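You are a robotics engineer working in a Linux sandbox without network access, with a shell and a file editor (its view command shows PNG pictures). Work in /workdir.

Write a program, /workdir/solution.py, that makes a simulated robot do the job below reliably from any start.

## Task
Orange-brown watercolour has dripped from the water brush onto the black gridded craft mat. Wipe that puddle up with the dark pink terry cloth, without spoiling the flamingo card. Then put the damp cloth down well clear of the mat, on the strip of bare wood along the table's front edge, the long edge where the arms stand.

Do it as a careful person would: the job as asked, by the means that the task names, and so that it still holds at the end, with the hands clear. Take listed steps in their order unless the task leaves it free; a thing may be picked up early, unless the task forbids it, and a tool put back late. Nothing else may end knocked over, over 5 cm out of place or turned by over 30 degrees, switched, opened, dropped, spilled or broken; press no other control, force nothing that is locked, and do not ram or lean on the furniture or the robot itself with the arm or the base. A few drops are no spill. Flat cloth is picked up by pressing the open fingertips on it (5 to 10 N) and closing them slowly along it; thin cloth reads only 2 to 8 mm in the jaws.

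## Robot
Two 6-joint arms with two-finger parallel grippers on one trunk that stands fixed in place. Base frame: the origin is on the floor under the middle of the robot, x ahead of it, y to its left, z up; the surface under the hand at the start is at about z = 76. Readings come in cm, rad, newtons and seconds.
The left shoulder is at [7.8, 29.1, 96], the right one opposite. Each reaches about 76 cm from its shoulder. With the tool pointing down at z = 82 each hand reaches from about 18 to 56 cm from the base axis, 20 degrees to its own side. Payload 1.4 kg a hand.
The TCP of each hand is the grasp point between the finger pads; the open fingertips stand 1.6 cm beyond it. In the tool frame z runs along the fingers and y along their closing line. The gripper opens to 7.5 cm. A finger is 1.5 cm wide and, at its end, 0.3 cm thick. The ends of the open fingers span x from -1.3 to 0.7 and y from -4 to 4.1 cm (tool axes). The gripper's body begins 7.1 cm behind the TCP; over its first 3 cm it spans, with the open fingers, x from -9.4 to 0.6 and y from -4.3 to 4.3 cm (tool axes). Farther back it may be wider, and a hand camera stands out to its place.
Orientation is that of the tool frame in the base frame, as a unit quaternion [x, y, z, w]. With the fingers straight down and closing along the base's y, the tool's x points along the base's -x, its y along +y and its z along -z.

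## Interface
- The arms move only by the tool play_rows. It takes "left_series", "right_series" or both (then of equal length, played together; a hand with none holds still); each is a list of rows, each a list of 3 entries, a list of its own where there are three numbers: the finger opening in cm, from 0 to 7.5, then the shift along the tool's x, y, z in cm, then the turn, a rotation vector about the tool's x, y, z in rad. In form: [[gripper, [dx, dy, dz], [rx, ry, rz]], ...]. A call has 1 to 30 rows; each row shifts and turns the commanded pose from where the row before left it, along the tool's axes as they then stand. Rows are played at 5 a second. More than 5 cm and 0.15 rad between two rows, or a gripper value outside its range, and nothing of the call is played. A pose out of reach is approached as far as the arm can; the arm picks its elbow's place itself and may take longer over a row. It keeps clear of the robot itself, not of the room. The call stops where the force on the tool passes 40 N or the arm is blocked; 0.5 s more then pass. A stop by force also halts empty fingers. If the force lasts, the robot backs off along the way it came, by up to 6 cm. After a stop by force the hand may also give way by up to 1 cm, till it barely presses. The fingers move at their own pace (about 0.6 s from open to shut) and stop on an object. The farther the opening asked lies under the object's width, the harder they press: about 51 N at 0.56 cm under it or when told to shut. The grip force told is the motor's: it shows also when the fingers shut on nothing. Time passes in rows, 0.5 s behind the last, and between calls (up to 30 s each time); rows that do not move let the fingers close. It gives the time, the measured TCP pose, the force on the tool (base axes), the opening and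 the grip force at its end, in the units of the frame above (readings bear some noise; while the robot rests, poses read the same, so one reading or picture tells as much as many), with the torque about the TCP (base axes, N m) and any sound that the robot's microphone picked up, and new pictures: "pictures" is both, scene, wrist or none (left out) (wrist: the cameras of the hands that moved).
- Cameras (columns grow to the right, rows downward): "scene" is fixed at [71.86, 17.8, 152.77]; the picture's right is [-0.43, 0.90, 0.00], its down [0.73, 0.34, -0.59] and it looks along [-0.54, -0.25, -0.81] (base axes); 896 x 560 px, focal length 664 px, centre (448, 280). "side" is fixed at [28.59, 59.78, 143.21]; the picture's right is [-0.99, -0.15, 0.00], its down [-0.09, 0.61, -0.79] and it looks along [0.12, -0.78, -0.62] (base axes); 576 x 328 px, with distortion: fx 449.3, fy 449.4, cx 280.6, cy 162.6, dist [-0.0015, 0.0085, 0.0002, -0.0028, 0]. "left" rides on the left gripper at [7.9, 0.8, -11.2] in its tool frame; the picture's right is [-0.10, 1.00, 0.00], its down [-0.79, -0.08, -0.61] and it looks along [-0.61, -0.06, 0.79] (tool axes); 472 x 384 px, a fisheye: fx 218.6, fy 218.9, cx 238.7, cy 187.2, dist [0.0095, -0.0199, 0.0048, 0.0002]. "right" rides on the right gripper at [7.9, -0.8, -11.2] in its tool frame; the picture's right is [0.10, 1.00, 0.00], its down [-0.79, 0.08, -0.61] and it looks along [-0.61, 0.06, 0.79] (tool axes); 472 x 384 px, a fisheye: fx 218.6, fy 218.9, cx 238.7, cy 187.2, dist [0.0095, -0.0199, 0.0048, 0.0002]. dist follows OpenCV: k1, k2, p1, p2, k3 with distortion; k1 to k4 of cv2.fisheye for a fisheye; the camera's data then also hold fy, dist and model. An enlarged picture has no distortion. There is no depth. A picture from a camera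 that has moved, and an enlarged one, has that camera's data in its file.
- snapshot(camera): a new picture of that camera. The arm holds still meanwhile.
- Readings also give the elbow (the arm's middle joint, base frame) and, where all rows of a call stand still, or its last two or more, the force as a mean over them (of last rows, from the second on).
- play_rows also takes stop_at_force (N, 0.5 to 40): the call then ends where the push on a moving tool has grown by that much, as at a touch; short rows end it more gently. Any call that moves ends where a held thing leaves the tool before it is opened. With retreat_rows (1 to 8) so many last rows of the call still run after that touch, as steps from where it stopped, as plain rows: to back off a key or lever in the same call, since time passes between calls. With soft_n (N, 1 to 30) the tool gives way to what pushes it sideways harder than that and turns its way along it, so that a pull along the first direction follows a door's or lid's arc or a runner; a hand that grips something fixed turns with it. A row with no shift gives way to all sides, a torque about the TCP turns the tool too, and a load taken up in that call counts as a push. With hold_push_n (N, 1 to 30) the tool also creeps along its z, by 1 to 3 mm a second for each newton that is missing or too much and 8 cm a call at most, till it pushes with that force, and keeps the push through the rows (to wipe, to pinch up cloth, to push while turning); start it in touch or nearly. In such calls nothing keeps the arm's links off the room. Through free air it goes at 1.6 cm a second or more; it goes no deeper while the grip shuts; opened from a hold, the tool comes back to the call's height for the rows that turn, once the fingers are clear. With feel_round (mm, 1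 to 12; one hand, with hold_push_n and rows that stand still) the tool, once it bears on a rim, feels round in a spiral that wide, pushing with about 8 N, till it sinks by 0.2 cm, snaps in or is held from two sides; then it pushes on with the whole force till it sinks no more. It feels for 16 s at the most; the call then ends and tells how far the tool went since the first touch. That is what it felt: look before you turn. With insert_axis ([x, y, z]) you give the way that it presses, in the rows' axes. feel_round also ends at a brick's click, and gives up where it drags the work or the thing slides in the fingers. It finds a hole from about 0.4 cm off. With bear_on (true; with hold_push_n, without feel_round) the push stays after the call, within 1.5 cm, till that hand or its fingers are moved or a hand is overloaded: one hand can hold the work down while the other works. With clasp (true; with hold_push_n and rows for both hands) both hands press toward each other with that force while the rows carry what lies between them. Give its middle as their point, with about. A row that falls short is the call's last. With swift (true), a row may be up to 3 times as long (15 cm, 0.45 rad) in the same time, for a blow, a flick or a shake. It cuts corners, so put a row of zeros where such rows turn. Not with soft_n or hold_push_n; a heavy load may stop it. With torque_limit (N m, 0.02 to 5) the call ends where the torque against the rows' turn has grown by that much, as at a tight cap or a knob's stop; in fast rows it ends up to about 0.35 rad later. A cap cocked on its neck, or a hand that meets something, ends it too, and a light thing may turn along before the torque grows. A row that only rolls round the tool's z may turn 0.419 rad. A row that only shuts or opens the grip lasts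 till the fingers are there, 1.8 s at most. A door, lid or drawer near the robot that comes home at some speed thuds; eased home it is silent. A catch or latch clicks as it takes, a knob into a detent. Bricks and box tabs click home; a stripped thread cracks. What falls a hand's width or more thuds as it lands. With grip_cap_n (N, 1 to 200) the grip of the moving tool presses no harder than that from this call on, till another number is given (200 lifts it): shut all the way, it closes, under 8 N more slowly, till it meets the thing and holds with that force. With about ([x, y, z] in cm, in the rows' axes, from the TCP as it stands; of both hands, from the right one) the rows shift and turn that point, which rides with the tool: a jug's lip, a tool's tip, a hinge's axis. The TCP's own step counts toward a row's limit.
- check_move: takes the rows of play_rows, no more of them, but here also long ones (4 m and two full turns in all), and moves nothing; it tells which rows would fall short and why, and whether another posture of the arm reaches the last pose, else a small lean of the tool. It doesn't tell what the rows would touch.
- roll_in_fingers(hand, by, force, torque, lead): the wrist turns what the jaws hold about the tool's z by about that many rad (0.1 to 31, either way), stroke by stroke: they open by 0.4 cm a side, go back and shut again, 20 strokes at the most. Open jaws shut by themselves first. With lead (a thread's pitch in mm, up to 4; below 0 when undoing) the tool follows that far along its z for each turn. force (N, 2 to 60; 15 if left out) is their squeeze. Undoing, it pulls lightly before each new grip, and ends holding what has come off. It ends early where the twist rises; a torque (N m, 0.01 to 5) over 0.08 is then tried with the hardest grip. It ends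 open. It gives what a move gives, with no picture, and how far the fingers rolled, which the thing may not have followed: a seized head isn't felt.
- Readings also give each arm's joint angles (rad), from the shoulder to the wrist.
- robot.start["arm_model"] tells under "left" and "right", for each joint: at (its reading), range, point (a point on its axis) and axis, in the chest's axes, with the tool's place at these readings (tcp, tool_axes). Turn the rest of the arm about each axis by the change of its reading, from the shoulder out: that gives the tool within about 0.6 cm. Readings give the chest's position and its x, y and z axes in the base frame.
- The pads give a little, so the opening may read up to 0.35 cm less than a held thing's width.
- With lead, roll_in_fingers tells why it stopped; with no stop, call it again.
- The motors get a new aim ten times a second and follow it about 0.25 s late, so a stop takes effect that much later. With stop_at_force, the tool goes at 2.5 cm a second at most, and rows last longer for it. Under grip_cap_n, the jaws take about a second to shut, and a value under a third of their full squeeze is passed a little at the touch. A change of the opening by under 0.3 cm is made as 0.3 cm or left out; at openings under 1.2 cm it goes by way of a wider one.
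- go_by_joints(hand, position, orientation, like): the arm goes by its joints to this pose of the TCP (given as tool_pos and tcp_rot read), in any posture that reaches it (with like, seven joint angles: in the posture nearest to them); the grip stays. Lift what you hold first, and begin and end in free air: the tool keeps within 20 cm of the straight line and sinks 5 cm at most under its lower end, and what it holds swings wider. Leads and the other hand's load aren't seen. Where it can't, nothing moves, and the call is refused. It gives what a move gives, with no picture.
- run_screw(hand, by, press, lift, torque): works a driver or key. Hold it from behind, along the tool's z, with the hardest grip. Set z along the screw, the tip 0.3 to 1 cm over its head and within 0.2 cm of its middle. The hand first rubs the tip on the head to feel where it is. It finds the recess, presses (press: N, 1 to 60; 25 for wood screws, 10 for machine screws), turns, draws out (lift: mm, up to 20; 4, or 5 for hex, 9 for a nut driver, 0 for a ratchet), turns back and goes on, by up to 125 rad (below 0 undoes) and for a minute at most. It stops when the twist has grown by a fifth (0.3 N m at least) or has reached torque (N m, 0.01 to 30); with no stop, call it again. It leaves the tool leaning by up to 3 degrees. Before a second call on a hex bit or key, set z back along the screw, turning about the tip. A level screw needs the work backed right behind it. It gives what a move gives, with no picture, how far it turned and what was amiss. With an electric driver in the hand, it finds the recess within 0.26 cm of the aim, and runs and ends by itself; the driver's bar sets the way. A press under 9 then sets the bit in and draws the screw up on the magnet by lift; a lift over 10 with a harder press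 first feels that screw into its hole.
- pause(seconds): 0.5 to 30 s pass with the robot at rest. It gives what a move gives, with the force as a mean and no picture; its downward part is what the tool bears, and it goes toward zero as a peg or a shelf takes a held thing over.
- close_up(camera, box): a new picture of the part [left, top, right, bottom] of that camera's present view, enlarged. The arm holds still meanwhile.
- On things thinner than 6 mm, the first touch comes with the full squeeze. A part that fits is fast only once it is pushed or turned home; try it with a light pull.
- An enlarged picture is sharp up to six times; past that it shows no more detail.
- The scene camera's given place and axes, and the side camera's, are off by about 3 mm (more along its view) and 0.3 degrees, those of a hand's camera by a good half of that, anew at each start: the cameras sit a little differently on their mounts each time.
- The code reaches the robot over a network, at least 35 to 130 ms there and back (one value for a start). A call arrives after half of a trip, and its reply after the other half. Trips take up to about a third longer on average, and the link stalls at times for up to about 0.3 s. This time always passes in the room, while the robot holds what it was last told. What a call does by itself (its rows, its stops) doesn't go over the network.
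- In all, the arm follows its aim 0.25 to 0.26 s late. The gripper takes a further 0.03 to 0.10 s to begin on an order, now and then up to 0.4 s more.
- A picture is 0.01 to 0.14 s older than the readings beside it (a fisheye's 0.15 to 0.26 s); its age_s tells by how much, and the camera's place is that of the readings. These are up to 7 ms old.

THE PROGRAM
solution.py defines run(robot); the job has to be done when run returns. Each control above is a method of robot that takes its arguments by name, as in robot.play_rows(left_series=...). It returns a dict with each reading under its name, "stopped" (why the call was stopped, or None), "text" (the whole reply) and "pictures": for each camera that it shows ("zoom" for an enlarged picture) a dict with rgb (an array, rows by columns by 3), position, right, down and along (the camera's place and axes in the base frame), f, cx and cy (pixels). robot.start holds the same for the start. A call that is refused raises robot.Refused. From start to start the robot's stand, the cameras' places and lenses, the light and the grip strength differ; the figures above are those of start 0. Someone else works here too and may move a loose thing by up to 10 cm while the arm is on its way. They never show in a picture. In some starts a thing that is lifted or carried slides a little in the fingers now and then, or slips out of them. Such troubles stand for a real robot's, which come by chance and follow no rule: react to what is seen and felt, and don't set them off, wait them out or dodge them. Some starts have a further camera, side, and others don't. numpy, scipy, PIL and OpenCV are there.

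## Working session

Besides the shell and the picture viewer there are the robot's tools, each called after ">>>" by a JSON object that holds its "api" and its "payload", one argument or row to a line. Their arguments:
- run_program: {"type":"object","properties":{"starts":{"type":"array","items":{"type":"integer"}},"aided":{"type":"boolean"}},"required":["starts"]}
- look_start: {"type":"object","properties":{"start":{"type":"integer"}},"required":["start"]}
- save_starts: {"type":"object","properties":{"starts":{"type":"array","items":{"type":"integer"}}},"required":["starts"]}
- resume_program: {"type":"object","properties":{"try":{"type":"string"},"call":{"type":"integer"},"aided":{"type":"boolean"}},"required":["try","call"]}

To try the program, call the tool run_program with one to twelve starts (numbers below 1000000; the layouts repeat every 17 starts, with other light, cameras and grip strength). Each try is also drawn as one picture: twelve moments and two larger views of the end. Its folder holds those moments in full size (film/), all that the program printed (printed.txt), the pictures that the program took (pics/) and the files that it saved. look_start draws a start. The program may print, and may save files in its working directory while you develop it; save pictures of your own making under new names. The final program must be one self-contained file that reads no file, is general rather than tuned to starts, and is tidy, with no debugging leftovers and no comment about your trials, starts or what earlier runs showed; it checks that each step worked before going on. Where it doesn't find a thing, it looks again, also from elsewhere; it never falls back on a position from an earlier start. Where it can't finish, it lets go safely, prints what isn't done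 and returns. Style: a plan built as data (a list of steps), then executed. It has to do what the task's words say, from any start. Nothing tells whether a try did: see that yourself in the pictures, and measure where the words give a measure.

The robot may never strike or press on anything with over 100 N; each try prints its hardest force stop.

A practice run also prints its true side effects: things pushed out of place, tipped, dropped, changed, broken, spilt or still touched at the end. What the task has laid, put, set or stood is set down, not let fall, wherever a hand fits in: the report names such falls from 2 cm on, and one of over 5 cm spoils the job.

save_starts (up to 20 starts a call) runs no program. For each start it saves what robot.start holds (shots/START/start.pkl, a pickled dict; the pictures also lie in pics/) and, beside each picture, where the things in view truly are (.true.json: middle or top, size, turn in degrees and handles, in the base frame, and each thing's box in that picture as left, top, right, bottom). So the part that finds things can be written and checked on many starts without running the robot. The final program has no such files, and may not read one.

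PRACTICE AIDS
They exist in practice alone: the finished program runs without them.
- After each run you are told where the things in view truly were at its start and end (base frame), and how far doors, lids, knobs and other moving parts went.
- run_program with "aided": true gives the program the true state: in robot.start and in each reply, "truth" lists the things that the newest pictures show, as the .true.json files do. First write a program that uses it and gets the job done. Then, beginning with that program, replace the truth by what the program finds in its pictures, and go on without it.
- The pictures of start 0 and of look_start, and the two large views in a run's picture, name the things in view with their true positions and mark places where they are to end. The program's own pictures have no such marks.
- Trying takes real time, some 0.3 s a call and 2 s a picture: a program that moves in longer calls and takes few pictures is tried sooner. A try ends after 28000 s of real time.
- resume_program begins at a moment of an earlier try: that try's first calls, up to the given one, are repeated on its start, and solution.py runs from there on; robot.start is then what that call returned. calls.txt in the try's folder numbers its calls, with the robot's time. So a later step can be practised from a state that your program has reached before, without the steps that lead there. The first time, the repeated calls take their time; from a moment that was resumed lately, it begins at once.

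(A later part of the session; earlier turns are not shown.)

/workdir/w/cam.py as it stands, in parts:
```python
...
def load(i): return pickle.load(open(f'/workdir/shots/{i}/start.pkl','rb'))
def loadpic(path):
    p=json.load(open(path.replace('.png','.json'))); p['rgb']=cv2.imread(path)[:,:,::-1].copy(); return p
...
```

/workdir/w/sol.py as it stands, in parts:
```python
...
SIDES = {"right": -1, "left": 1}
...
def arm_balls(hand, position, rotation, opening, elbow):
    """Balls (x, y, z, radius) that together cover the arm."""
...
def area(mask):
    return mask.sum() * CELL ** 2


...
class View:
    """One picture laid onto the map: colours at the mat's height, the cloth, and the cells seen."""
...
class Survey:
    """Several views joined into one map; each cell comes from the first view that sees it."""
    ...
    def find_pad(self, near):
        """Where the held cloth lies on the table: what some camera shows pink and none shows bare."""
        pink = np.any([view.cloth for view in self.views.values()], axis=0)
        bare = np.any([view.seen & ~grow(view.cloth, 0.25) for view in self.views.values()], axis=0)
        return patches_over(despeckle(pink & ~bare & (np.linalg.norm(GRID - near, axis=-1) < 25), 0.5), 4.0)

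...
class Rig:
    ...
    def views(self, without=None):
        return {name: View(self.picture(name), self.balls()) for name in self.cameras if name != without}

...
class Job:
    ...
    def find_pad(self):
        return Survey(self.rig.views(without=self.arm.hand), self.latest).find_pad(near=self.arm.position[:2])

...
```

View /workdir/w/t1.jpg

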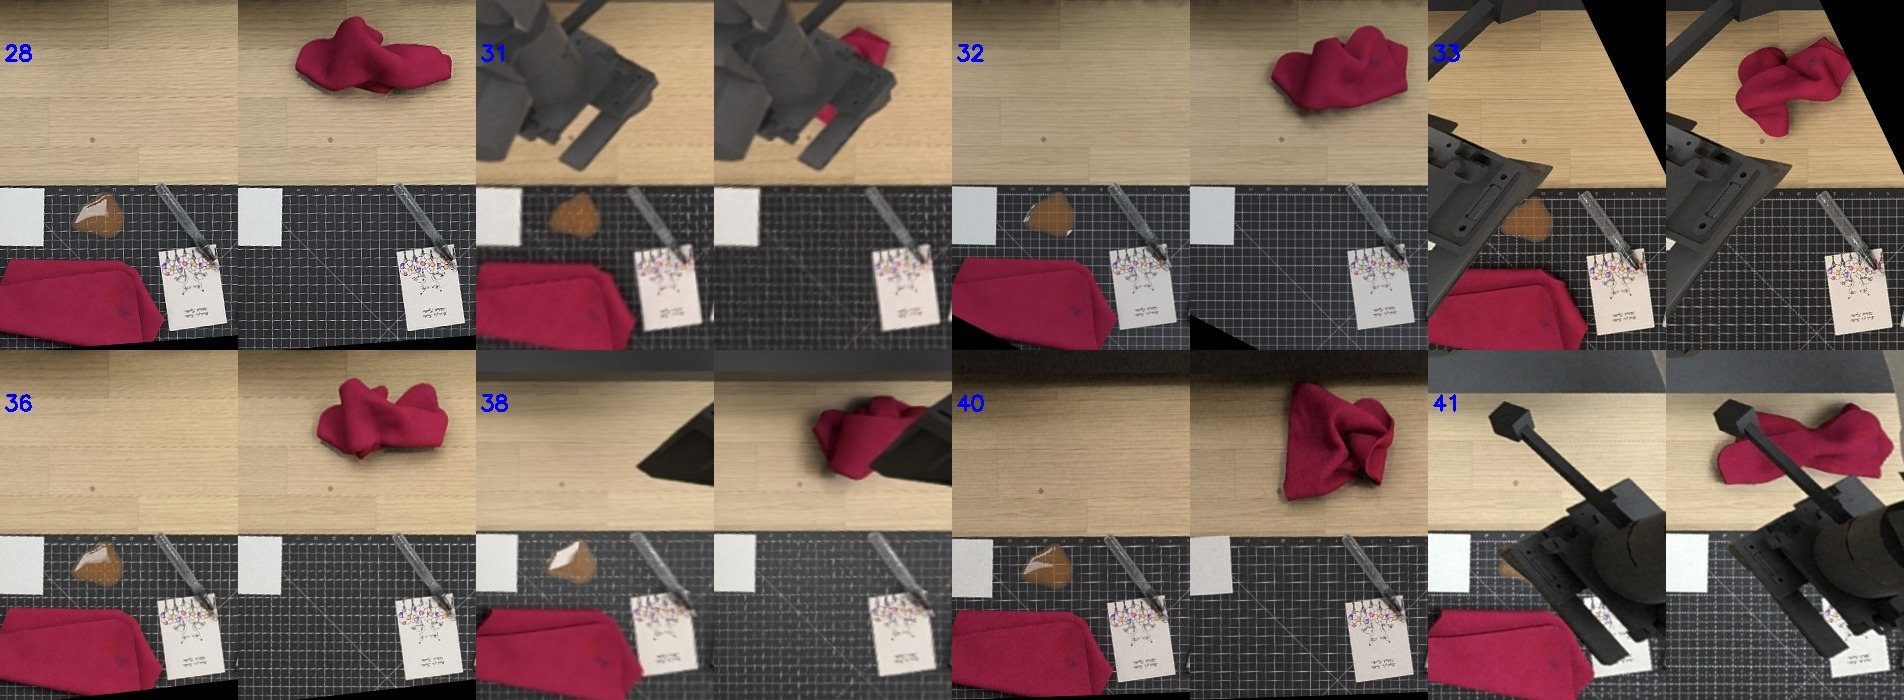

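View /workdir/w/t.jpg

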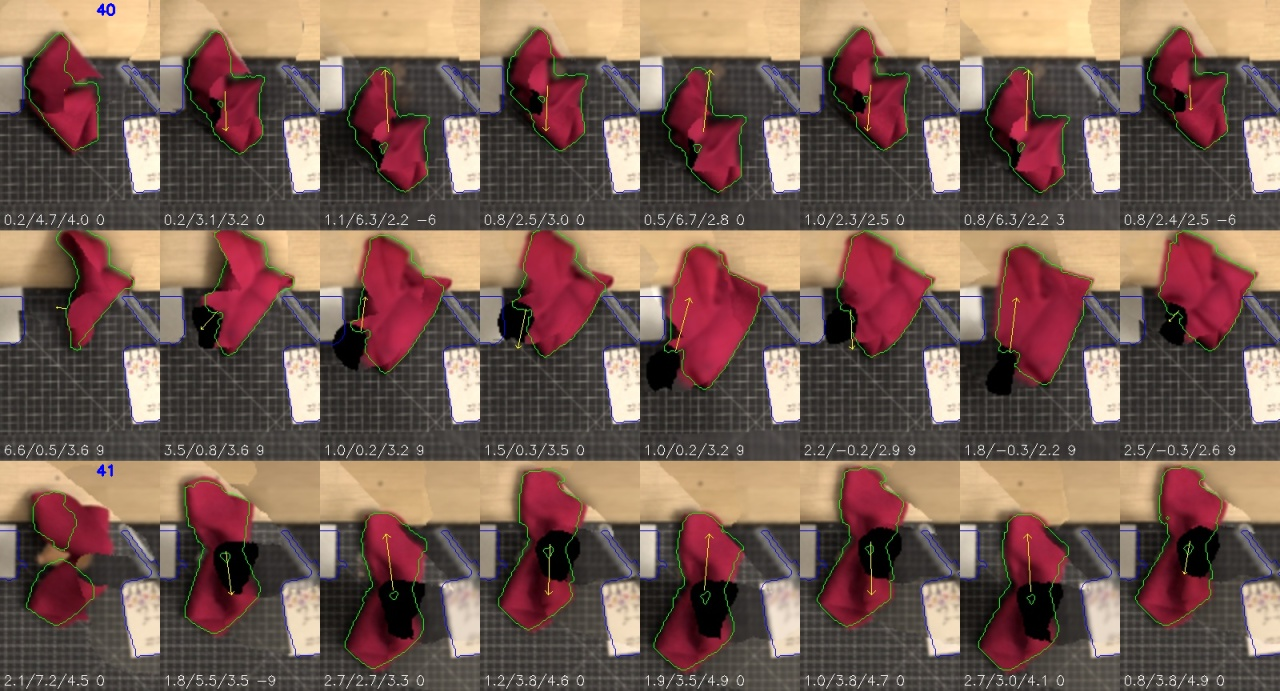

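```bash
cd /workdir/runs/010_start40; cut -c1-220 log.txt; cat printed.txt
```

```text
2.2 r n=7 push=None pos=[26.19, -25.88, 109.95] F=[-0.7, -0.2, -3.4] op=7.5 gf=0.1  
choose_pinch ['right', array([54.5, -2.5]), 85, 32, np.float64(0.035727401318887075)]
6.5 r n=13 push=None pos=[54.49, -2.53, 83.65] F=[-7.4, -4.5, -0.8] op=7.5 gf=0.1  
8.1 r n=4 push=None pos=[54.61, -2.58, 79.6] F=[-0.9, -0.2, 1.8] op=7.5 gf=0.1  
20.1 r n=27 push=5 pos=[55.43, -1.41, 78.03] F=[-3.0, -0.6, 8.1] op=0.46 gf=16.5  
21.8 r n=6 push=None pos=[53.91, -2.19, 80.49] F=[-4.0, -2.3, -2.5] op=0.43 gf=14.9  
23.4 r n=5 push=None pos=[54.05, -2.05, 90.21] F=[0.1, -0.5, 0.7] op=0.43 gf=15.0  
24.3 r n=2 push=None pos=[52.65, -2.79, 90.72] F=[7.2, 3.4, 0.9] op=0.43 gf=15.1  
choose_lane [array([42.1,  0.8]), -4, array([ 176.,   16., -180.]), [array([48.7,  1.3]), array([39.2,  2. ]), array([48.5, -1.2]), array([39. , -0.5]), array([48.8,  3.8]), array([39.4,  4.5])]]
28.1 r n=14 push=None pos=[42.13, 0.82, 90.78] F=[-5.4, -6.0, -2.5] op=0.38 gf=12.5  
29.8 r n=6 push=None pos=[42.36, 1.05, 83.8] F=[0.0, -0.5, 1.8] op=0.38 gf=11.7  
stroke from [42.4  1.1] wanted [0. 0.] chosen [0. 0.] 0 room 0.2/4.7/4.0 pad area 127.375 [33.2 -5.2] [51.8  6.5]
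33.3 r n=13 push=None pos=[42.58, 1.21, 80.0] F=[0.9, -0.3, 5.3] op=0.38 gf=11.8  
35.2 r n=7 push=3 pos=[42.57, 1.2, 79.96] F=[0.0, -0.2, 6.4] op=0.38 gf=11.9  
stroke from [42.6  1.2] wanted [6.1 0.1] chosen [6.1 0.1] 0 room 0.2/3.1/3.2 pad area 141.875 [33.  -5.2] [52.2  7.2]
37.4 r n=6 push=None pos=[48.8, 1.71, 80.04] F=[-8.1, -5.3, 4.0] op=0.38 gf=11.7  
stroke from [48.8  1.7] wanted [-9.6  0.3] chosen [-9.7 -0.5] -6 room 1.1/6.3/2.2 pad area 147.25 [38.8 -4.8] [58.2  8. ]
39.9 r n=8 push=None pos=[41.71, 1.54, 79.81] F=[5.0, 2.4, 3.3] op=0.38 gf=12.1  
stroke from [41.7  1.5] wanted [ 6.8 -2.7] chosen [ 7.  -0.2] 0 room 0.8/2.5/3.0 pad area 142.0625 [32.5 -4.8] [51.8  7.8]
42.4 r n=8 push=None pos=[48.75, 0.92, 79.96] F=[-11.1, -6.8, 4.1] op=0.38 gf=12.2  
stroke from [48.8  0.9] wanted [-9.7 -1.4] chosen [-9.6  1.1] 0 room 0.5/6.7/2.8 pad area 149.8125 [38.8 -5.5] [58.2  7.5]
44.8 r n=8 push=None pos=[41.6, 2.0, 79.81] F=[7.0, 4.9, 3.1] op=0.38 gf=11.9  
stroke from [41.6  2. ] wanted [7.2 1.8] chosen [ 7.1 -0.4] 0 room 1.0/2.3/2.5 pad area 142.375 [32.5 -4.5] [51.8  8. ]
47.3 r n=8 push=None pos=[48.73, 1.34, 79.98] F=[-11.5, -5.6, 3.5] op=0.38 gf=12.0  
stroke from [48.7  1.3] wanted [-9.4  3.1] chosen [-9.6  0.4] 3 room 0.8/6.3/2.2 pad area 148.9375 [38.8 -5. ] [58.2  8. ]
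49.8 r n=8 push=None pos=[41.52, 1.91, 79.79] F=[4.6, 2.3, 4.2] op=0.38 gf=11.9  
stroke from [41.5  1.9] wanted [ 3.9 -0.9] chosen [3.9 0.1] -6 room 0.8/2.4/2.5 pad area 142.5 [32.5 -4.8] [51.5  7.8]
51.9 r n=6 push=None pos=[45.58, 1.6, 79.95] F=[-6.8, -5.4, 4.3] op=0.38 gf=12.0  
53.4 r n=5 push=None pos=[45.52, 1.61, 85.55] F=[-7.3, -6.7, -2.1] op=0.38 gf=11.6  
54.8 r n=4 push=None pos=[44.23, 0.58, 90.3] F=[-5.6, -4.8, -3.8] op=0.38 gf=12.7  
choose_spot [array([23.5,  8. ]), np.float64(90.0), 16]
56.5 r n=6 push=None pos=[29.95, 0.94, 90.6] F=[5.0, 6.0, 1.2] op=0.38 gf=12.3  
60.1 r n=15 push=None pos=[23.65, 8.15, 91.11] F=[-1.1, -3.0, -1.8] op=0.38 gf=11.6  
stain max 0.097 [14.8, 10.7, 8.4, 5.6, 0.0] seen 188.8125
choose_lane [array([40.4,  0.9]), -4, array([ 176.,   16., -180.]), [array([47.1,  2.7]), array([39.1,  3.3]), array([46.9,  0.2]), array([38.9,  0.8]), array([47.3,  5.2]), array([39.3,  5.7])]]
64.0 r n=14 push=None pos=[40.07, 1.11, 91.46] F=[-1.8, -1.9, -0.5] op=0.38 gf=12.1  
65.7 r n=6 push=None pos=[40.44, 1.31, 84.42] F=[0.4, -0.2, 3.0] op=0.38 gf=12.0  
stroke from [40.4  1.3] wanted [0. 0.] chosen [-0.1 -1.5] 9 room 6.6/0.5/3.6 pad area 115.3125 [27.8 -0.2] [47.  11.8]
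69.4 r n=14 push=None pos=[40.56, -0.31, 79.37] F=[-0.5, 1.0, 1.8] op=0.38 gf=11.8  
71.4 r n=7 push=3 pos=[40.88, -0.02, 78.42] F=[-0.1, 0.8, 5.2] op=0.38 gf=11.6  
stroke from [40.9 -0. ] wanted [6.2 2.7] chosen [ 2.8 -2.6] 9 room 3.5/0.8/3.6 pad area 149.875 [27.8 -2. ] [47.8 11.8]
73.1 r n=4 push=None pos=[43.93, -2.51, 78.28] F=[-4.6, -2.5, 3.8] op=0.38 gf=11.5  
stroke from [43.9 -2.5] wanted [-4.8  5.8] chosen [-5.2  0.5] 9 room 1.0/0.2/3.2 pad area 189.1875 [29.  -4.2] [50.5 10.2]
75.0 r n=5 push=None pos=[40.57, -1.85, 78.2] F=[6.1, 4.4, 1.5] op=0.38 gf=11.7  
stroke from [40.6 -1.9] wanted [6.3 2. ] chosen [ 6.1 -1.2] 0 room 1.5/0.3/3.5 pad area 175.875 [27.8 -4. ] [48.  10.5]
77.3 r n=7 push=None pos=[47.03, -3.49, 78.27] F=[-8.2, -3.7, 3.1] op=0.38 gf=11.5  
stroke from [47.  -3.5] wanted [-8.1  4.2] chosen [-8.2  2.3] 9 room 1.0/0.2/3.2 pad area 212.125 [30.5 -5.2] [53.   9.8]
79.6 r n=7 push=None pos=[40.72, -1.05, 78.17] F=[4.4, 1.9, 3.6] op=0.38 gf=11.8  
stroke from [40.7 -1.1] wanted [6.5 6.2] chosen [6.1 0.3] 9 room 2.2/-0.2/2.9 pad area 183.6875 [28.2 -3.2] [48.  11.5]
81.9 r n=7 push=None pos=[47.16, -1.24, 78.28] F=[-6.5, -3.3, 2.5] op=0.38 gf=11.9  
stroke from [47.2 -1.2] wanted [-7.9  7. ] chosen [-8.3  1. ] 9 room 1.8/-0.3/2.2 pad area 215.6875 [30.5 -3.5] [52.2 11.5]
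84.2 r n=7 push=None pos=[40.75, 0.19, 78.19] F=[4.3, 2.4, 2.1] op=0.38 gf=11.7  
stroke from [40.8  0.2] wanted [3.  1.6] chosen [ 1.6 -1.6] 9 room 2.5/-0.3/2.6 pad area 175.9375 [28.2 -3. ] [47. 12.]
85.9 r n=4 push=None pos=[42.96, -1.64, 78.29] F=[1.3, 1.5, 2.1] op=0.38 gf=11.5  
87.4 r n=5 push=None pos=[42.68, -1.72, 84.3] F=[-0.4, -0.5, -2.3] op=0.38 gf=12.0  
89.0 r n=5 push=None pos=[42.7, -1.79, 90.57] F=[0.5, 0.3, -1.8] op=0.38 gf=12.1  
choose_spot [array([23.5,  8. ]), np.float64(90.0), 16]
90.6 r n=5 push=None pos=[30.29, -1.7, 91.04] F=[4.8, 5.0, 0.8] op=0.38 gf=11.4  
92.1 r n=5 push=None pos=[23.63, 7.83, 91.56] F=[-3.6, -7.0, -2.6] op=0.38 gf=12.4  
stain max 0.011 [0.4, 0.0, 0.0, 0.0, 0.0] seen 187.4375
choose_spot [array([23.5,  8. ]), np.float64(90.0), 16]
95.2 r n=10 push=None pos=[23.93, 8.18, 79.0] F=[0.0, 2.4, 1.9] op=0.38 gf=11.7  
96.7 r n=5 push=2 pos=[23.99, 8.33, 77.88] F=[-0.8, 0.0, 5.0] op=0.38 gf=11.4  
98.8 r n=8 push=None pos=[23.95, 8.23, 77.89] F=[0.0, 2.6, 0.3] op=4.53 gf=0.0  
100.4 r n=5 push=None pos=[23.99, 7.92, 85.18] F=[-0.8, -3.5, -2.6] op=4.54 gf=0.1  
101.5 r n=3 push=None pos=[24.11, 7.82, 92.68] F=[-0.8, -0.3, -4.0] op=4.54 gf=0.0  
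104.1 r n=10 push=None pos=[26.12, -26.2, 109.41] F=[-2.2, 1.9, -4.8] op=7.48 gf=0.0  
choose_pinch ['right', array([29.,  7.]), -25, 12, np.float64(4.603807456067244)]
108.2 r n=12 push=None pos=[29.22, 7.16, 83.47] F=[-5.7, -9.2, 0.0] op=7.48 gf=0.0  
109.9 r n=4 push=None pos=[29.29, 7.33, 79.43] F=[-0.2, -0.5, 1.6] op=7.48 gf=0.1  
116.3 r n=27 push=5 pos=[29.27, 7.31, 77.75] F=[-1.8, -3.7, 8.8] op=0.84 gf=36.2  
117.8 r n=5 push=None pos=[29.17, 7.1, 82.99] F=[1.9, 1.8, -2.6] op=0.82 gf=35.5  
119.4 r n=5 push=None pos=[29.24, 7.08, 90.68] F=[0.1, 0.3, -1.9] op=0.82 gf=35.4  
choose_spot [array([23.5,  8. ]), np.float64(90.0), 16]
123.9 r n=17 push=None pos=[23.78, 8.05, 91.12] F=[3.0, 8.5, 0.5] op=0.79 gf=33.2  
126.4 r n=10 push=None pos=[23.89, 8.7, 79.17] F=[-0.4, -0.1, 3.1] op=0.79 gf=33.3  
128.0 r n=5 push=2 pos=[24.01, 8.84, 78.01] F=[-0.1, -0.6, 2.4] op=0.79 gf=34.0  
130.1 r n=8 push=None pos=[23.86, 8.63, 78.03] F=[-0.3, -1.4, -0.3] op=4.54 gf=0.0  
131.7 r n=5 push=None pos=[23.96, 8.71, 85.32] F=[-0.7, -0.5, -2.4] op=4.54 gf=0.0  
132.8 r n=3 push=None pos=[24.02, 8.54, 92.94] F=[-1.1, -2.0, -2.9] op=4.54 gf=0.0  
135.4 r n=10 push=None pos=[26.24, -26.2, 109.21] F=[-0.6, 2.0, -3.5] op=7.25 gf=0.2  
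Done.
```

View /workdir/runs/010_start40/film.png

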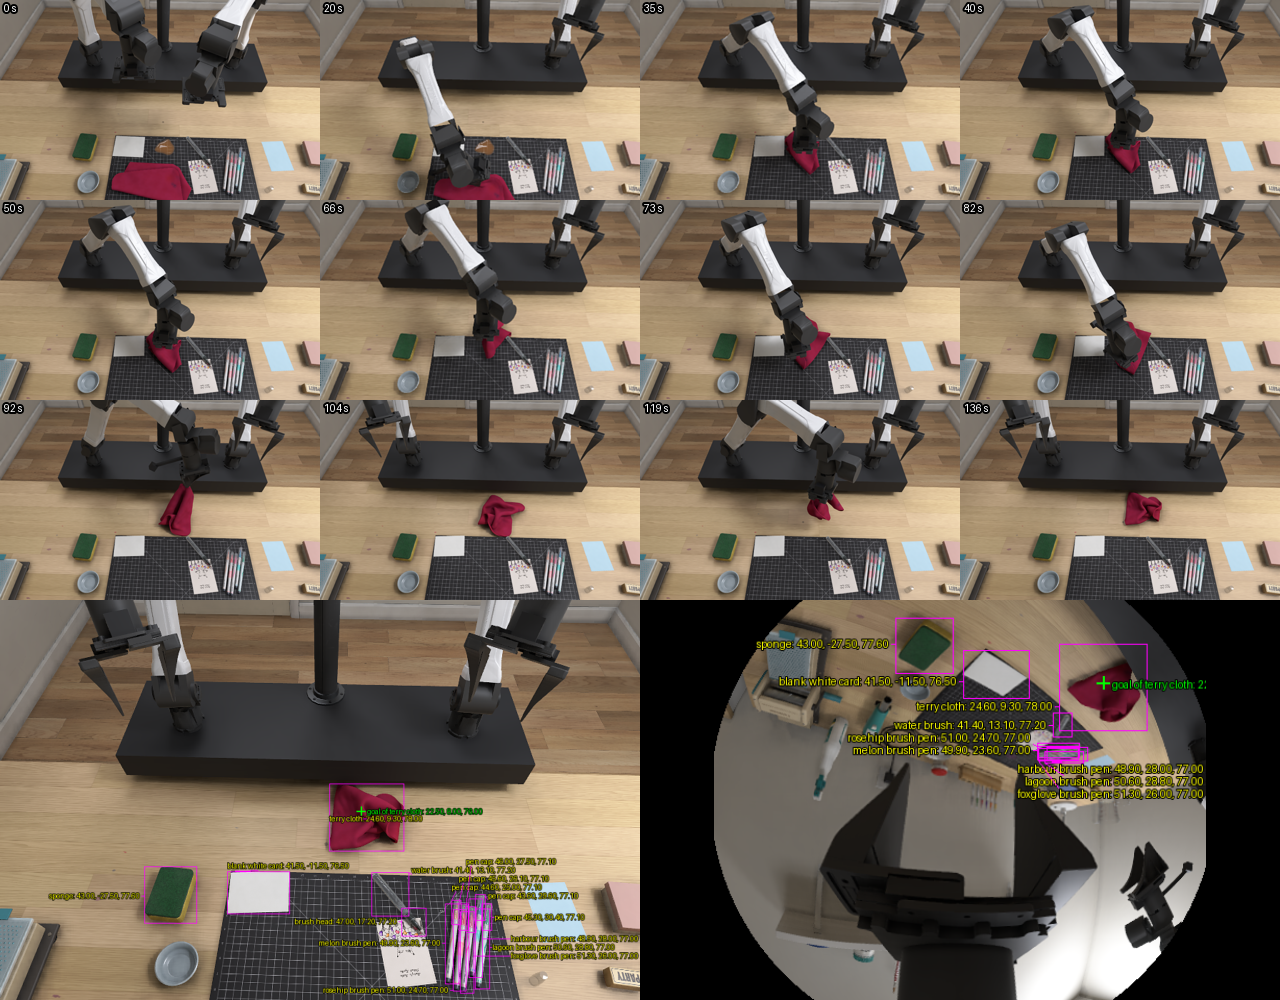

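View /workdir/w/t2.jpg

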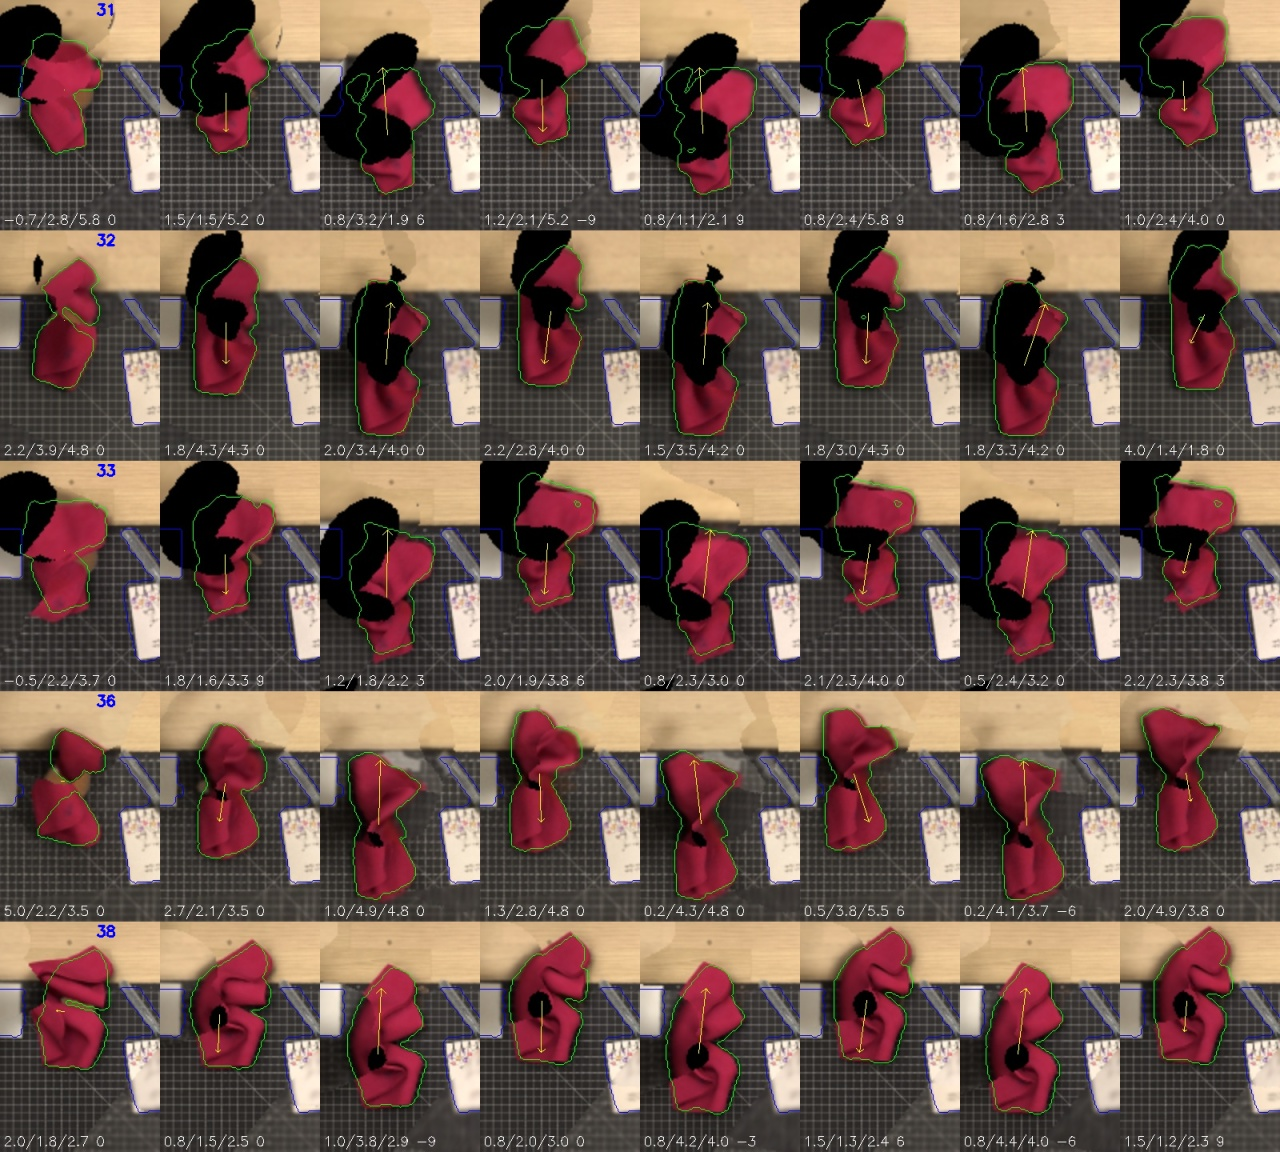

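```bash
cd /workdir/runs; for d in 00[5-9]* 010*; do f=$d/log.txt; [ -f $f ] || f=$d/printed.txt; echo "$d $(grep -h choose_pinch $f | head -1 | cut -c13-70) $(grep -h -A1 'push=5' $f | head -2 | sed 's/.*pos=/pos=/' | tr '\n' ' ' | cut -c1-150)"; done; ls 010_start40/film 010_start40/pics | head -60; cat 010_start40/calls.txt | head -30
```

```text
005_start8  
006_start17  
006_start18  
006_start19  
006_start20  
006_start21  
006_start22  
006_start23  
006_start24  
007_start17  Pinch(hand='right', place=array([54. , -1.5]), heading=85 pos=[54.61, -0.44, 78.86] F=[3.9, 0.6, 8.5] op=0.86 gf=21.6         cloth [55.0, -0.7, 77.5] lo [ 51.5 -13.9  76.8] hi [61.8  8.7 77.7] 0.41 
007_start18  Pinch(hand='right', place=array([54.5, -6.5]), heading=85 pos=[54.92, -5.68, 78.35] F=[-1.2, -0.3, 8.4] op=0.79 gf=23.3         cloth [55.5, -6.0, 77.4] lo [ 52.  -19.5  76.8] hi [62.5  3.5 77.7] 0.43 
007_start19  Pinch(hand='right', place=array([59.5, -2. ]), heading=60 pos=[60.09, -0.72, 78.83] F=[1.9, -0.2, 8.1] op=0.9 gf=23.8         cloth [60.7, -0.5, 77.6] lo [ 54.2 -12.9  76.7] hi [67.8 11.5 78.3] 0.39 
008_start17  Pinch(hand='right', place=array([54. , -1.5]), heading=85 pos=[54.55, -0.18, 78.84] F=[0.7, -0.6, 8.8] op=0.9 gf=21.1         cloth [55.0, -0.6, 77.5] lo [ 51.5 -13.9  76.8] hi [61.8  8.6 77.7] 0.4 
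008_start18  Pinch(hand='right', place=array([54.5, -6.5]), heading=85 pos=[55.01, -5.74, 78.35] F=[4.4, 0.6, 7.1] op=0.79 gf=30.3         cloth [55.4, -6.0, 77.4] lo [ 52.  -19.3  76.8] hi [62.4  3.3 77.6] 0.42 
008_start19  Pinch(hand='right', place=array([59.5, -2. ]), heading=60 pos=[60.25, -0.42, 79.45] F=[-1.5, -1.0, 0.1] op=1.1 gf=7.5 stopped in row 21 (right hand): the held thing left the tool; the commanded pose is now th
008_start25  Pinch(hand='right', place=array([60., -2.]), heading=55,  pos=[61.17, -0.05, 78.28] F=[4.3, 1.6, 7.7] op=0.81 gf=33.8         cloth [61.4, -0.3, 77.6] lo [ 54.8 -12.8  76.8] hi [68.5 11.5 77.7] 0.4 
008_start26  Pinch(hand='right', place=array([54.5, -2.5]), heading=80 pos=[55.17, -1.44, 78.87] F=[3.1, 2.0, 7.6] op=0.87 gf=43.4         cloth [55.5, -0.8, 77.5] lo [ 49.9 -13.6  76.8] hi [62.3  9.  78.4] 0.39 
008_start27  Pinch(hand='right', place=array([54. , -7.5]), heading=85 pos=[54.7, -6.88, 78.64] F=[-1.0, -0.8, 7.2] op=0.85 gf=38.2         cloth [55.2, -6.2, 77.6] lo [ 51.3 -19.1  76.8] hi [62.1  3.1 77.9] 0.38 
009_start25  Pinch(hand='right', place=array([60., -2.]), heading=55,  pos=[61.26, -0.62, 78.29] F=[2.4, 1.0, 8.1] op=0.81 gf=31.8   pos=[59.07, -1.49, 79.68] F=[-5.9, -2.7, -1.2] op=0.81 gf=30.4   
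009_start27  Pinch(hand='right', place=array([54. , -7.5]), heading=85 pos=[54.52, -6.86, 78.51] F=[-0.4, -0.7, 7.4] op=0.88 gf=36.7   pos=[53.23, -7.33, 82.15] F=[-0.5, -1.3, -3.9] op=0.85 gf=35.3   
009_start28  Pinch(hand='right', place=array([59.5, -2. ]), heading=60 pos=[61.11, -0.41, 78.44] F=[0.7, 0.9, 7.2] op=0.84 gf=35.1   pos=[58.58, -1.35, 79.77] F=[6.7, 3.2, -2.0] op=0.84 gf=34.7   
009_start29  Pinch(hand='right', place=array([54., -7.]), heading=85,  pos=[54.67, -5.99, 78.51] F=[-2.0, -1.3, 7.4] op=0.84 gf=44.3   pos=[53.91, -6.21, 82.73] F=[3.6, 0.3, -1.8] op=0.84 gf=44.5   
009_start30  Pinch(hand='right', place=array([59., -2.]), heading=65,  pos=[59.94, -0.4, 79.14] F=[3.4, 1.4, 8.0] op=0.78 gf=40.6   pos=[57.85, -1.03, 81.65] F=[-10.0, -4.7, 0.0] op=0.78 gf=40.4   
009_start34  Pinch(hand='right', place=array([54., -2.]), heading=80,  pos=[55.0, -0.55, 78.8] F=[2.8, 1.9, 8.3] op=0.76 gf=33.5   pos=[53.33, -1.15, 81.86] F=[-10.0, -5.2, -2.1] op=0.76 gf=32.8   
009_start35  Pinch(hand='right', place=array([55. , -7.5]), heading=85 pos=[55.92, -6.52, 78.38] F=[-1.4, -0.7, 8.3] op=0.8 gf=15.2   pos=[53.94, -7.2, 81.51] F=[-1.2, -1.0, -2.4] op=0.76 gf=15.4   
009_start37  Pinch(hand='right', place=array([55. , -2.5]), heading=85 pos=[55.6, -1.11, 78.58] F=[2.9, 1.3, 7.6] op=0.78 gf=36.7   pos=[53.92, -1.6, 81.81] F=[6.1, 2.7, -2.9] op=0.78 gf=36.0   
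010_start28  ['right', array([59.5, -2. ]), 60, 36, np.float64(12.4311 pos=[60.84, -0.38, 78.47] F=[3.5, 1.5, 7.4] op=0.84 gf=36.7   pos=[58.61, -1.02, 79.91] F=[-0.5, -0.1, -2.6] op=0.84 gf=37.0   
010_start31  ['right', array([60. , -1.5]), 50, 36, np.float64(15.0)] pos=[61.2, -0.61, 79.18] F=[2.8, 1.8, 7.7] op=0.8 gf=45.5   pos=[59.52, -1.5, 81.23] F=[-6.0, -2.9, -1.9] op=0.8 gf=44.9   
010_start32  ['right', array([59., -2.]), 65, 36, np.float64(9.2321953 pos=[59.82, -0.54, 78.6] F=[1.1, 0.4, 7.7] op=0.82 gf=24.6   pos=[58.03, -0.9, 80.82] F=[1.8, 0.7, -1.2] op=0.8 gf=23.7   
010_start33  ['right', array([60., -2.]), 55, 36, np.float64(13.840982 pos=[61.17, -0.82, 78.58] F=[1.2, 0.5, 8.1] op=0.86 gf=29.1   pos=[59.09, -1.77, 80.4] F=[-3.2, -1.6, -2.9] op=0.86 gf=28.7   
010_start36  ['right', array([59.5, -2. ]), 60, 36, np.float64(11.9722 pos=[60.53, -0.85, 78.85] F=[3.3, 2.1, 7.7] op=0.85 gf=32.3   pos=[58.84, -1.76, 80.79] F=[-1.7, -1.3, -1.8] op=0.84 gf=31.2   
010_start38  ['right', array([54., -7.]), 85, 24, np.float64(-0.206142 pos=[54.76, -6.17, 78.38] F=[-3.0, -0.9, 8.8] op=0.79 gf=18.1   pos=[54.2, -6.35, 82.71] F=[-4.5, -3.5, -1.2] op=0.77 gf=17.1   
010_start40  ['right', array([54.5, -2.5]), 85, 32, np.float64(0.03572 pos=[55.43, -1.41, 78.03] F=[-3.0, -0.6, 8.1] op=0.46 gf=16.5   pos=[53.91, -2.19, 80.49] F=[-4.0, -2.3, -2.5] op=0.43 gf=14.9   
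010_start41  ['right', array([54., -7.]), 80, 20, np.float64(1.6707535 pos=[54.65, -6.1, 78.79] F=[2.3, 1.4, 8.4] op=0.85 gf=39.4   pos=[53.49, -6.36, 83.8] F=[-7.9, -3.9, -1.2] op=0.85 gf=38.6   
010_start40/film:
00_0s.png
01_20s.png
02_35s.png
03_40s.png
04_50s.png
05_66s.png
06_73s.png
07_82s.png
08_92s.png
09_104s.png
10_119s.png
11_136s.png

010_start40/pics:
000_left.json
000_left.png
000_right.json
000_right.png
000_scene.json
000_scene.png
000_side.json
000_side.png
002_scene.json
002_scene.png
003_side.json
003_side.png
004_right.json
004_right.png
005_left.json
005_left.png
006_scene.json
006_scene.png
007_side.json
007_side.png
008_right.json
008_right.png
009_left.json
009_left.png
011_scene.json
011_scene.png
012_side.json
012_side.png
013_left.json
013_left.png
020_scene.json
020_scene.png
021_side.json
021_side.png
022_left.json
022_left.png
026_scene.json
026_scene.png
027_side.json
027_side.png
028_left.json
028_left.png
032_scene.json
032_scene.png
033_side.json
1 2.2 s play_rows
2 2.2 s snapshot
3 2.3 s snapshot
4 2.4 s snapshot
5 2.5 s snapshot
6 2.8 s snapshot
7 2.9 s snapshot
8 3.0 s snapshot
9 3.1 s snapshot
10 6.5 s play_rows
11 6.5 s snapshot
12 6.6 s snapshot
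13 6.7 s snapshot
14 8.1 s play_rows
15 20.1 s play_rows
16 21.8 s play_rows
17 23.4 s play_rows
18 24.3 s play_rows
19 24.4 s snapshot
20 24.5 s snapshot
21 24.6 s snapshot
22 28.1 s play_rows
23 29.8 s play_rows
24 29.9 s snapshot
25 29.9 s snapshot
26 30.0 s snapshot
27 33.3 s play_rows
28 35.2 s play_rows
29 35.3 s snapshot
30 35.4 s snapshot
```

```bash
cd /workdir/runs/010_start40; python3 -c "
import cv2,glob,numpy as np
fs=sorted(glob.glob('pics/*_side.png')); print([f[5:8] for f in fs])
sel=[fs[i] for i in (3,4,5,6,13,14,15,22,23)]
ims=[cv2.imread(f) for f in sel]
for im,f in zip(ims,sel): cv2.putText(im,f[5:8],(4,20),0,.7,(0,0,255),2)
cv2.imwrite('/workdir/w/t.jpg',np.vstack([np.hstack(ims[i:i+3]) for i in (0,3,6)]))
"
```

```text
['000', '003', '007', '012', '021', '027', '033', '037', '041', '045', '049', '053', '057', '068', '074', '080', '084', '088', '092', '096', '100', '104', '115', '126', '130', '135', '143', '155']
```

View /workdir/w/t.jpg

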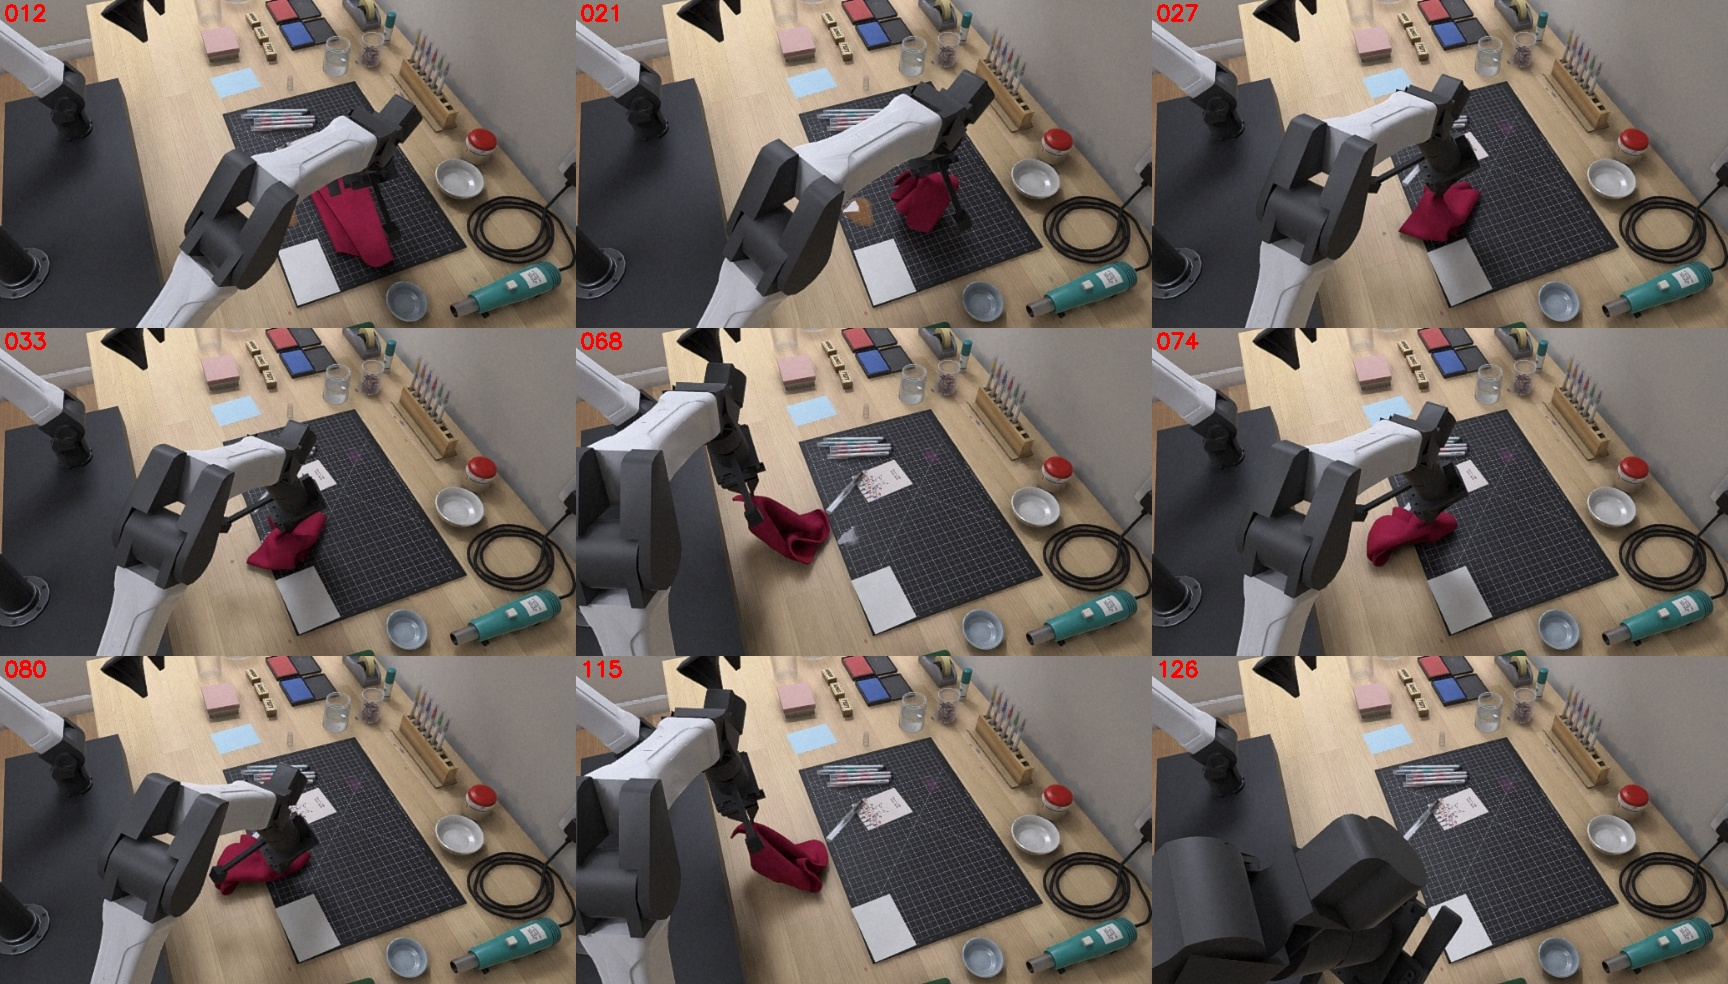

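```bash
cd /workdir/w; cat replay.py; cat cam.py | head -30
```

```text
import sys,glob,pickle,os,numpy as np
from cam import loadpic
class Fake:
    class Refused(Exception): pass
    def __init__(s,d,drop=()):
        s.r=pickle.load(open(d+'/readings.pkl','rb')); s.aided='truth' in s.r[0]
        s.p=[f for f in sorted(glob.glob(d+'/pics/*.png')) if '/000_' not in f]; s.drop=drop
        s.start={k:v for k,v in s.r[0].items() if k!='truth'}; s.start['pictures']={f.split('_')[-1][:-4]:0 for f in glob.glob(d+'/pics/000_*.png') if f.split('_')[-1][:-4] not in drop}
        s.start['left_tool_pos']=[30,15,99]
    def pic(s,c):
        while s.p and s.p[0].split('_')[-1][:-4] in s.drop: s.p.pop(0)
        if not s.p or not s.p[0].endswith(c+'.png'): raise s.Refused(f'replay differs {c} {s.p[:1]}')
        p=loadpic(s.p.pop(0))
        return {'pictures':{c:{k:np.array(v) if isinstance(v,list) else v for k,v in p.items()}}}
    def snapshot(s,camera): return s.pic(camera)
    def close_up(s,camera,box): return s.pic('zoom')
    def play_rows(s,**k):
        if s.aided: s.pic('scene')
        if not s.r: raise s.Refused('end')
        return s.r.pop(0)
if __name__=='__main__':
  for d in sorted(glob.glob('/workdir/runs/'+sys.argv[1]+'*')):
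    o='/workdir/w/rp/'+os.path.basename(d); os.makedirs(o,exist_ok=True); os.chdir(o)
    g={'__name__':'x'}; exec(open('/workdir/solution.py').read(),g); print(d[-11:],end=' '); g['run'](Fake(d,sys.argv[2:]))
import numpy as np,cv2,pickle,json
def load(i): return pickle.load(open(f'/workdir/shots/{i}/start.pkl','rb'))
def loadpic(path):
    p=json.load(open(path.replace('.png','.json'))); p['rgb']=cv2.imread(path)[:,:,::-1].copy(); return p
def project(p,P):
    d=np.asarray(P,float)-np.asarray(p['position'])
    x,y,z=d@np.asarray(p['right']),d@np.asarray(p['down']),d@np.asarray(p['along'])
    k=p.get('dist'); m=p.get('model')
    if m=='fisheye':
        r=np.hypot(x,y)+1e-9; th=np.arctan2(r,z); t2=th*th
        td=th*(1+t2*(k[0]+t2*(k[1]+t2*(k[2]+t2*k[3])))); a,b=x/r*td,y/r*td
    else:
        z=np.maximum(z,1e-3); a,b=x/z,y/z
        if k is not None:
            r2=a*a+b*b; g=1+r2*(k[0]+r2*(k[1]+r2*k[4]))
            a,b=a*g+2*k[2]*a*b+k[3]*(r2+2*a*a), b*g+k[2]*(r2+2*b*b)+2*k[3]*a*b
    return p['f']*a+p['cx'],p.get('fy',p['f'])*b+p['cy']
def top(p,z=76.5,x0=5,x1=80,y0=-45,y1=45,s=8):
    X,Y=np.meshgrid(np.arange(x0,x1,1/s),np.arange(y0,y1,1/s),indexing='ij')
    u,v=project(p,np.stack([X,Y,0*X+z],-1))
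    return cv2.remap(p['rgb'],u.astype('f4'),v.astype('f4'),cv2.INTER_LINEAR)
```

```bash
cd /workdir/w; cat > trail.py <<'EOF'
# area of the cloth's visual hull at table height while it is carried
import sys,glob,pickle,os,numpy as np
from cam import loadpic
from sol import *
def calls(d):
    return [(int(l.split()[0]),l.split()[-1]) for l in open(d+'/calls.txt')]
for d in sorted(sum((glob.glob('/workdir/runs/'+a+'*') for a in sys.argv[1:]),[])):
    R=pickle.load(open(d+'/readings.pkl','rb')); cs=calls(d); i=-1; out=[]; group=[]
    for n,c in cs+[(0,'play_rows')]:
        if c=='snapshot': group.append(n); continue
        r=R[i] if i>=0 else None
        if r and len(group)>=3 and r['right_opening']<2 and r['right_tool_pos'][2]>88:
            balls=np.vstack([arm_balls(h,np.array(r[h+'_tool_pos']),Rotation.from_quat(r[h+'_tcp_rot']),r[h+'_opening'],np.array(r[h+'_elbow'])) for h in SIDES])
            vs={}
            for g in group[-3:]:
                f=glob.glob(f'{d}/pics/{g:03d}_*.png')[0]; p=loadpic(f); p={k:np.array(v) if isinstance(v,list) else v for k,v in p.items()}
                vs[f.split('_')[-1][:-4]]=View(p,balls)
            s=Survey(vs); near=np.array(r['right_tool_pos'][:2]); a=area(s.find_pad(near)); s.views.pop('side',None)
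            out.append('%d:%.0f(%.0f)'%(group[0],a,area(s.find_pad(near))))
        group=[]
        if c=='play_rows': i+=1
    print(d[-11:],*out)
EOF
python3 trail.py 009 010
```

```text
Traceback (most recent call last):
  File "/workdir/w/trail.py", line 16, in <module>
    f=glob.glob(f'{d}/pics/{g:03d}_*.png')[0]; p=loadpic(f); p={k:np.array(v) if isinstance(v,list) else v for k,v in p.items()}
      ~~~~~~~~~~~~~~~~~~~~~~~~~~~~~~~~~~~~^^^
IndexError: list index out of range
```

```bash
cd /workdir/w; python3 - <<'EOF'
s=open('trail.py').read()
s=s.replace("cs=calls(d); i=-1;","cs=calls(d); P=dict(zip([n for n,c in cs if c in('snapshot','close_up')],[f for f in sorted(glob.glob(d+'/pics/*.png')) if '/000_' not in f])); i=-1;")
s=s.replace("f=glob.glob(f'{d}/pics/{g:03d}_*.png')[0];","f=P[g];")
open('trail.py','w').write(s)
EOF
python3 trail.py 009 010
```

```text
009_start25 19:0(266) 63:6(19)
009_start27 18:56(79) 62:66(66)
009_start28 19:44(266) 63:16(46)
009_start29 18:71(259) 62:70(159) 106:67(157)
009_start30 18:63(83) 62:4(92)
009_start34 18:108(249) 62:46(114)
009_start35 18:66(171) 62:62(200)
009_start37 18:122(275) 62:36(124)
010_start28 19:27(270) 63:21(43)
010_start31 18:95(146) 62:30(30)
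010_start32 18:28(228) 62:10(21)
010_start33 19:132(352) 65:4(168)
010_start36 18:42(227) 62:14(56)
010_start38 18:63(172) 62:21(55)
010_start40 19:119(231) 63:127(166) 107:127(160) 132:51(23)
010_start41 18:19(98) 62:18(84)
```

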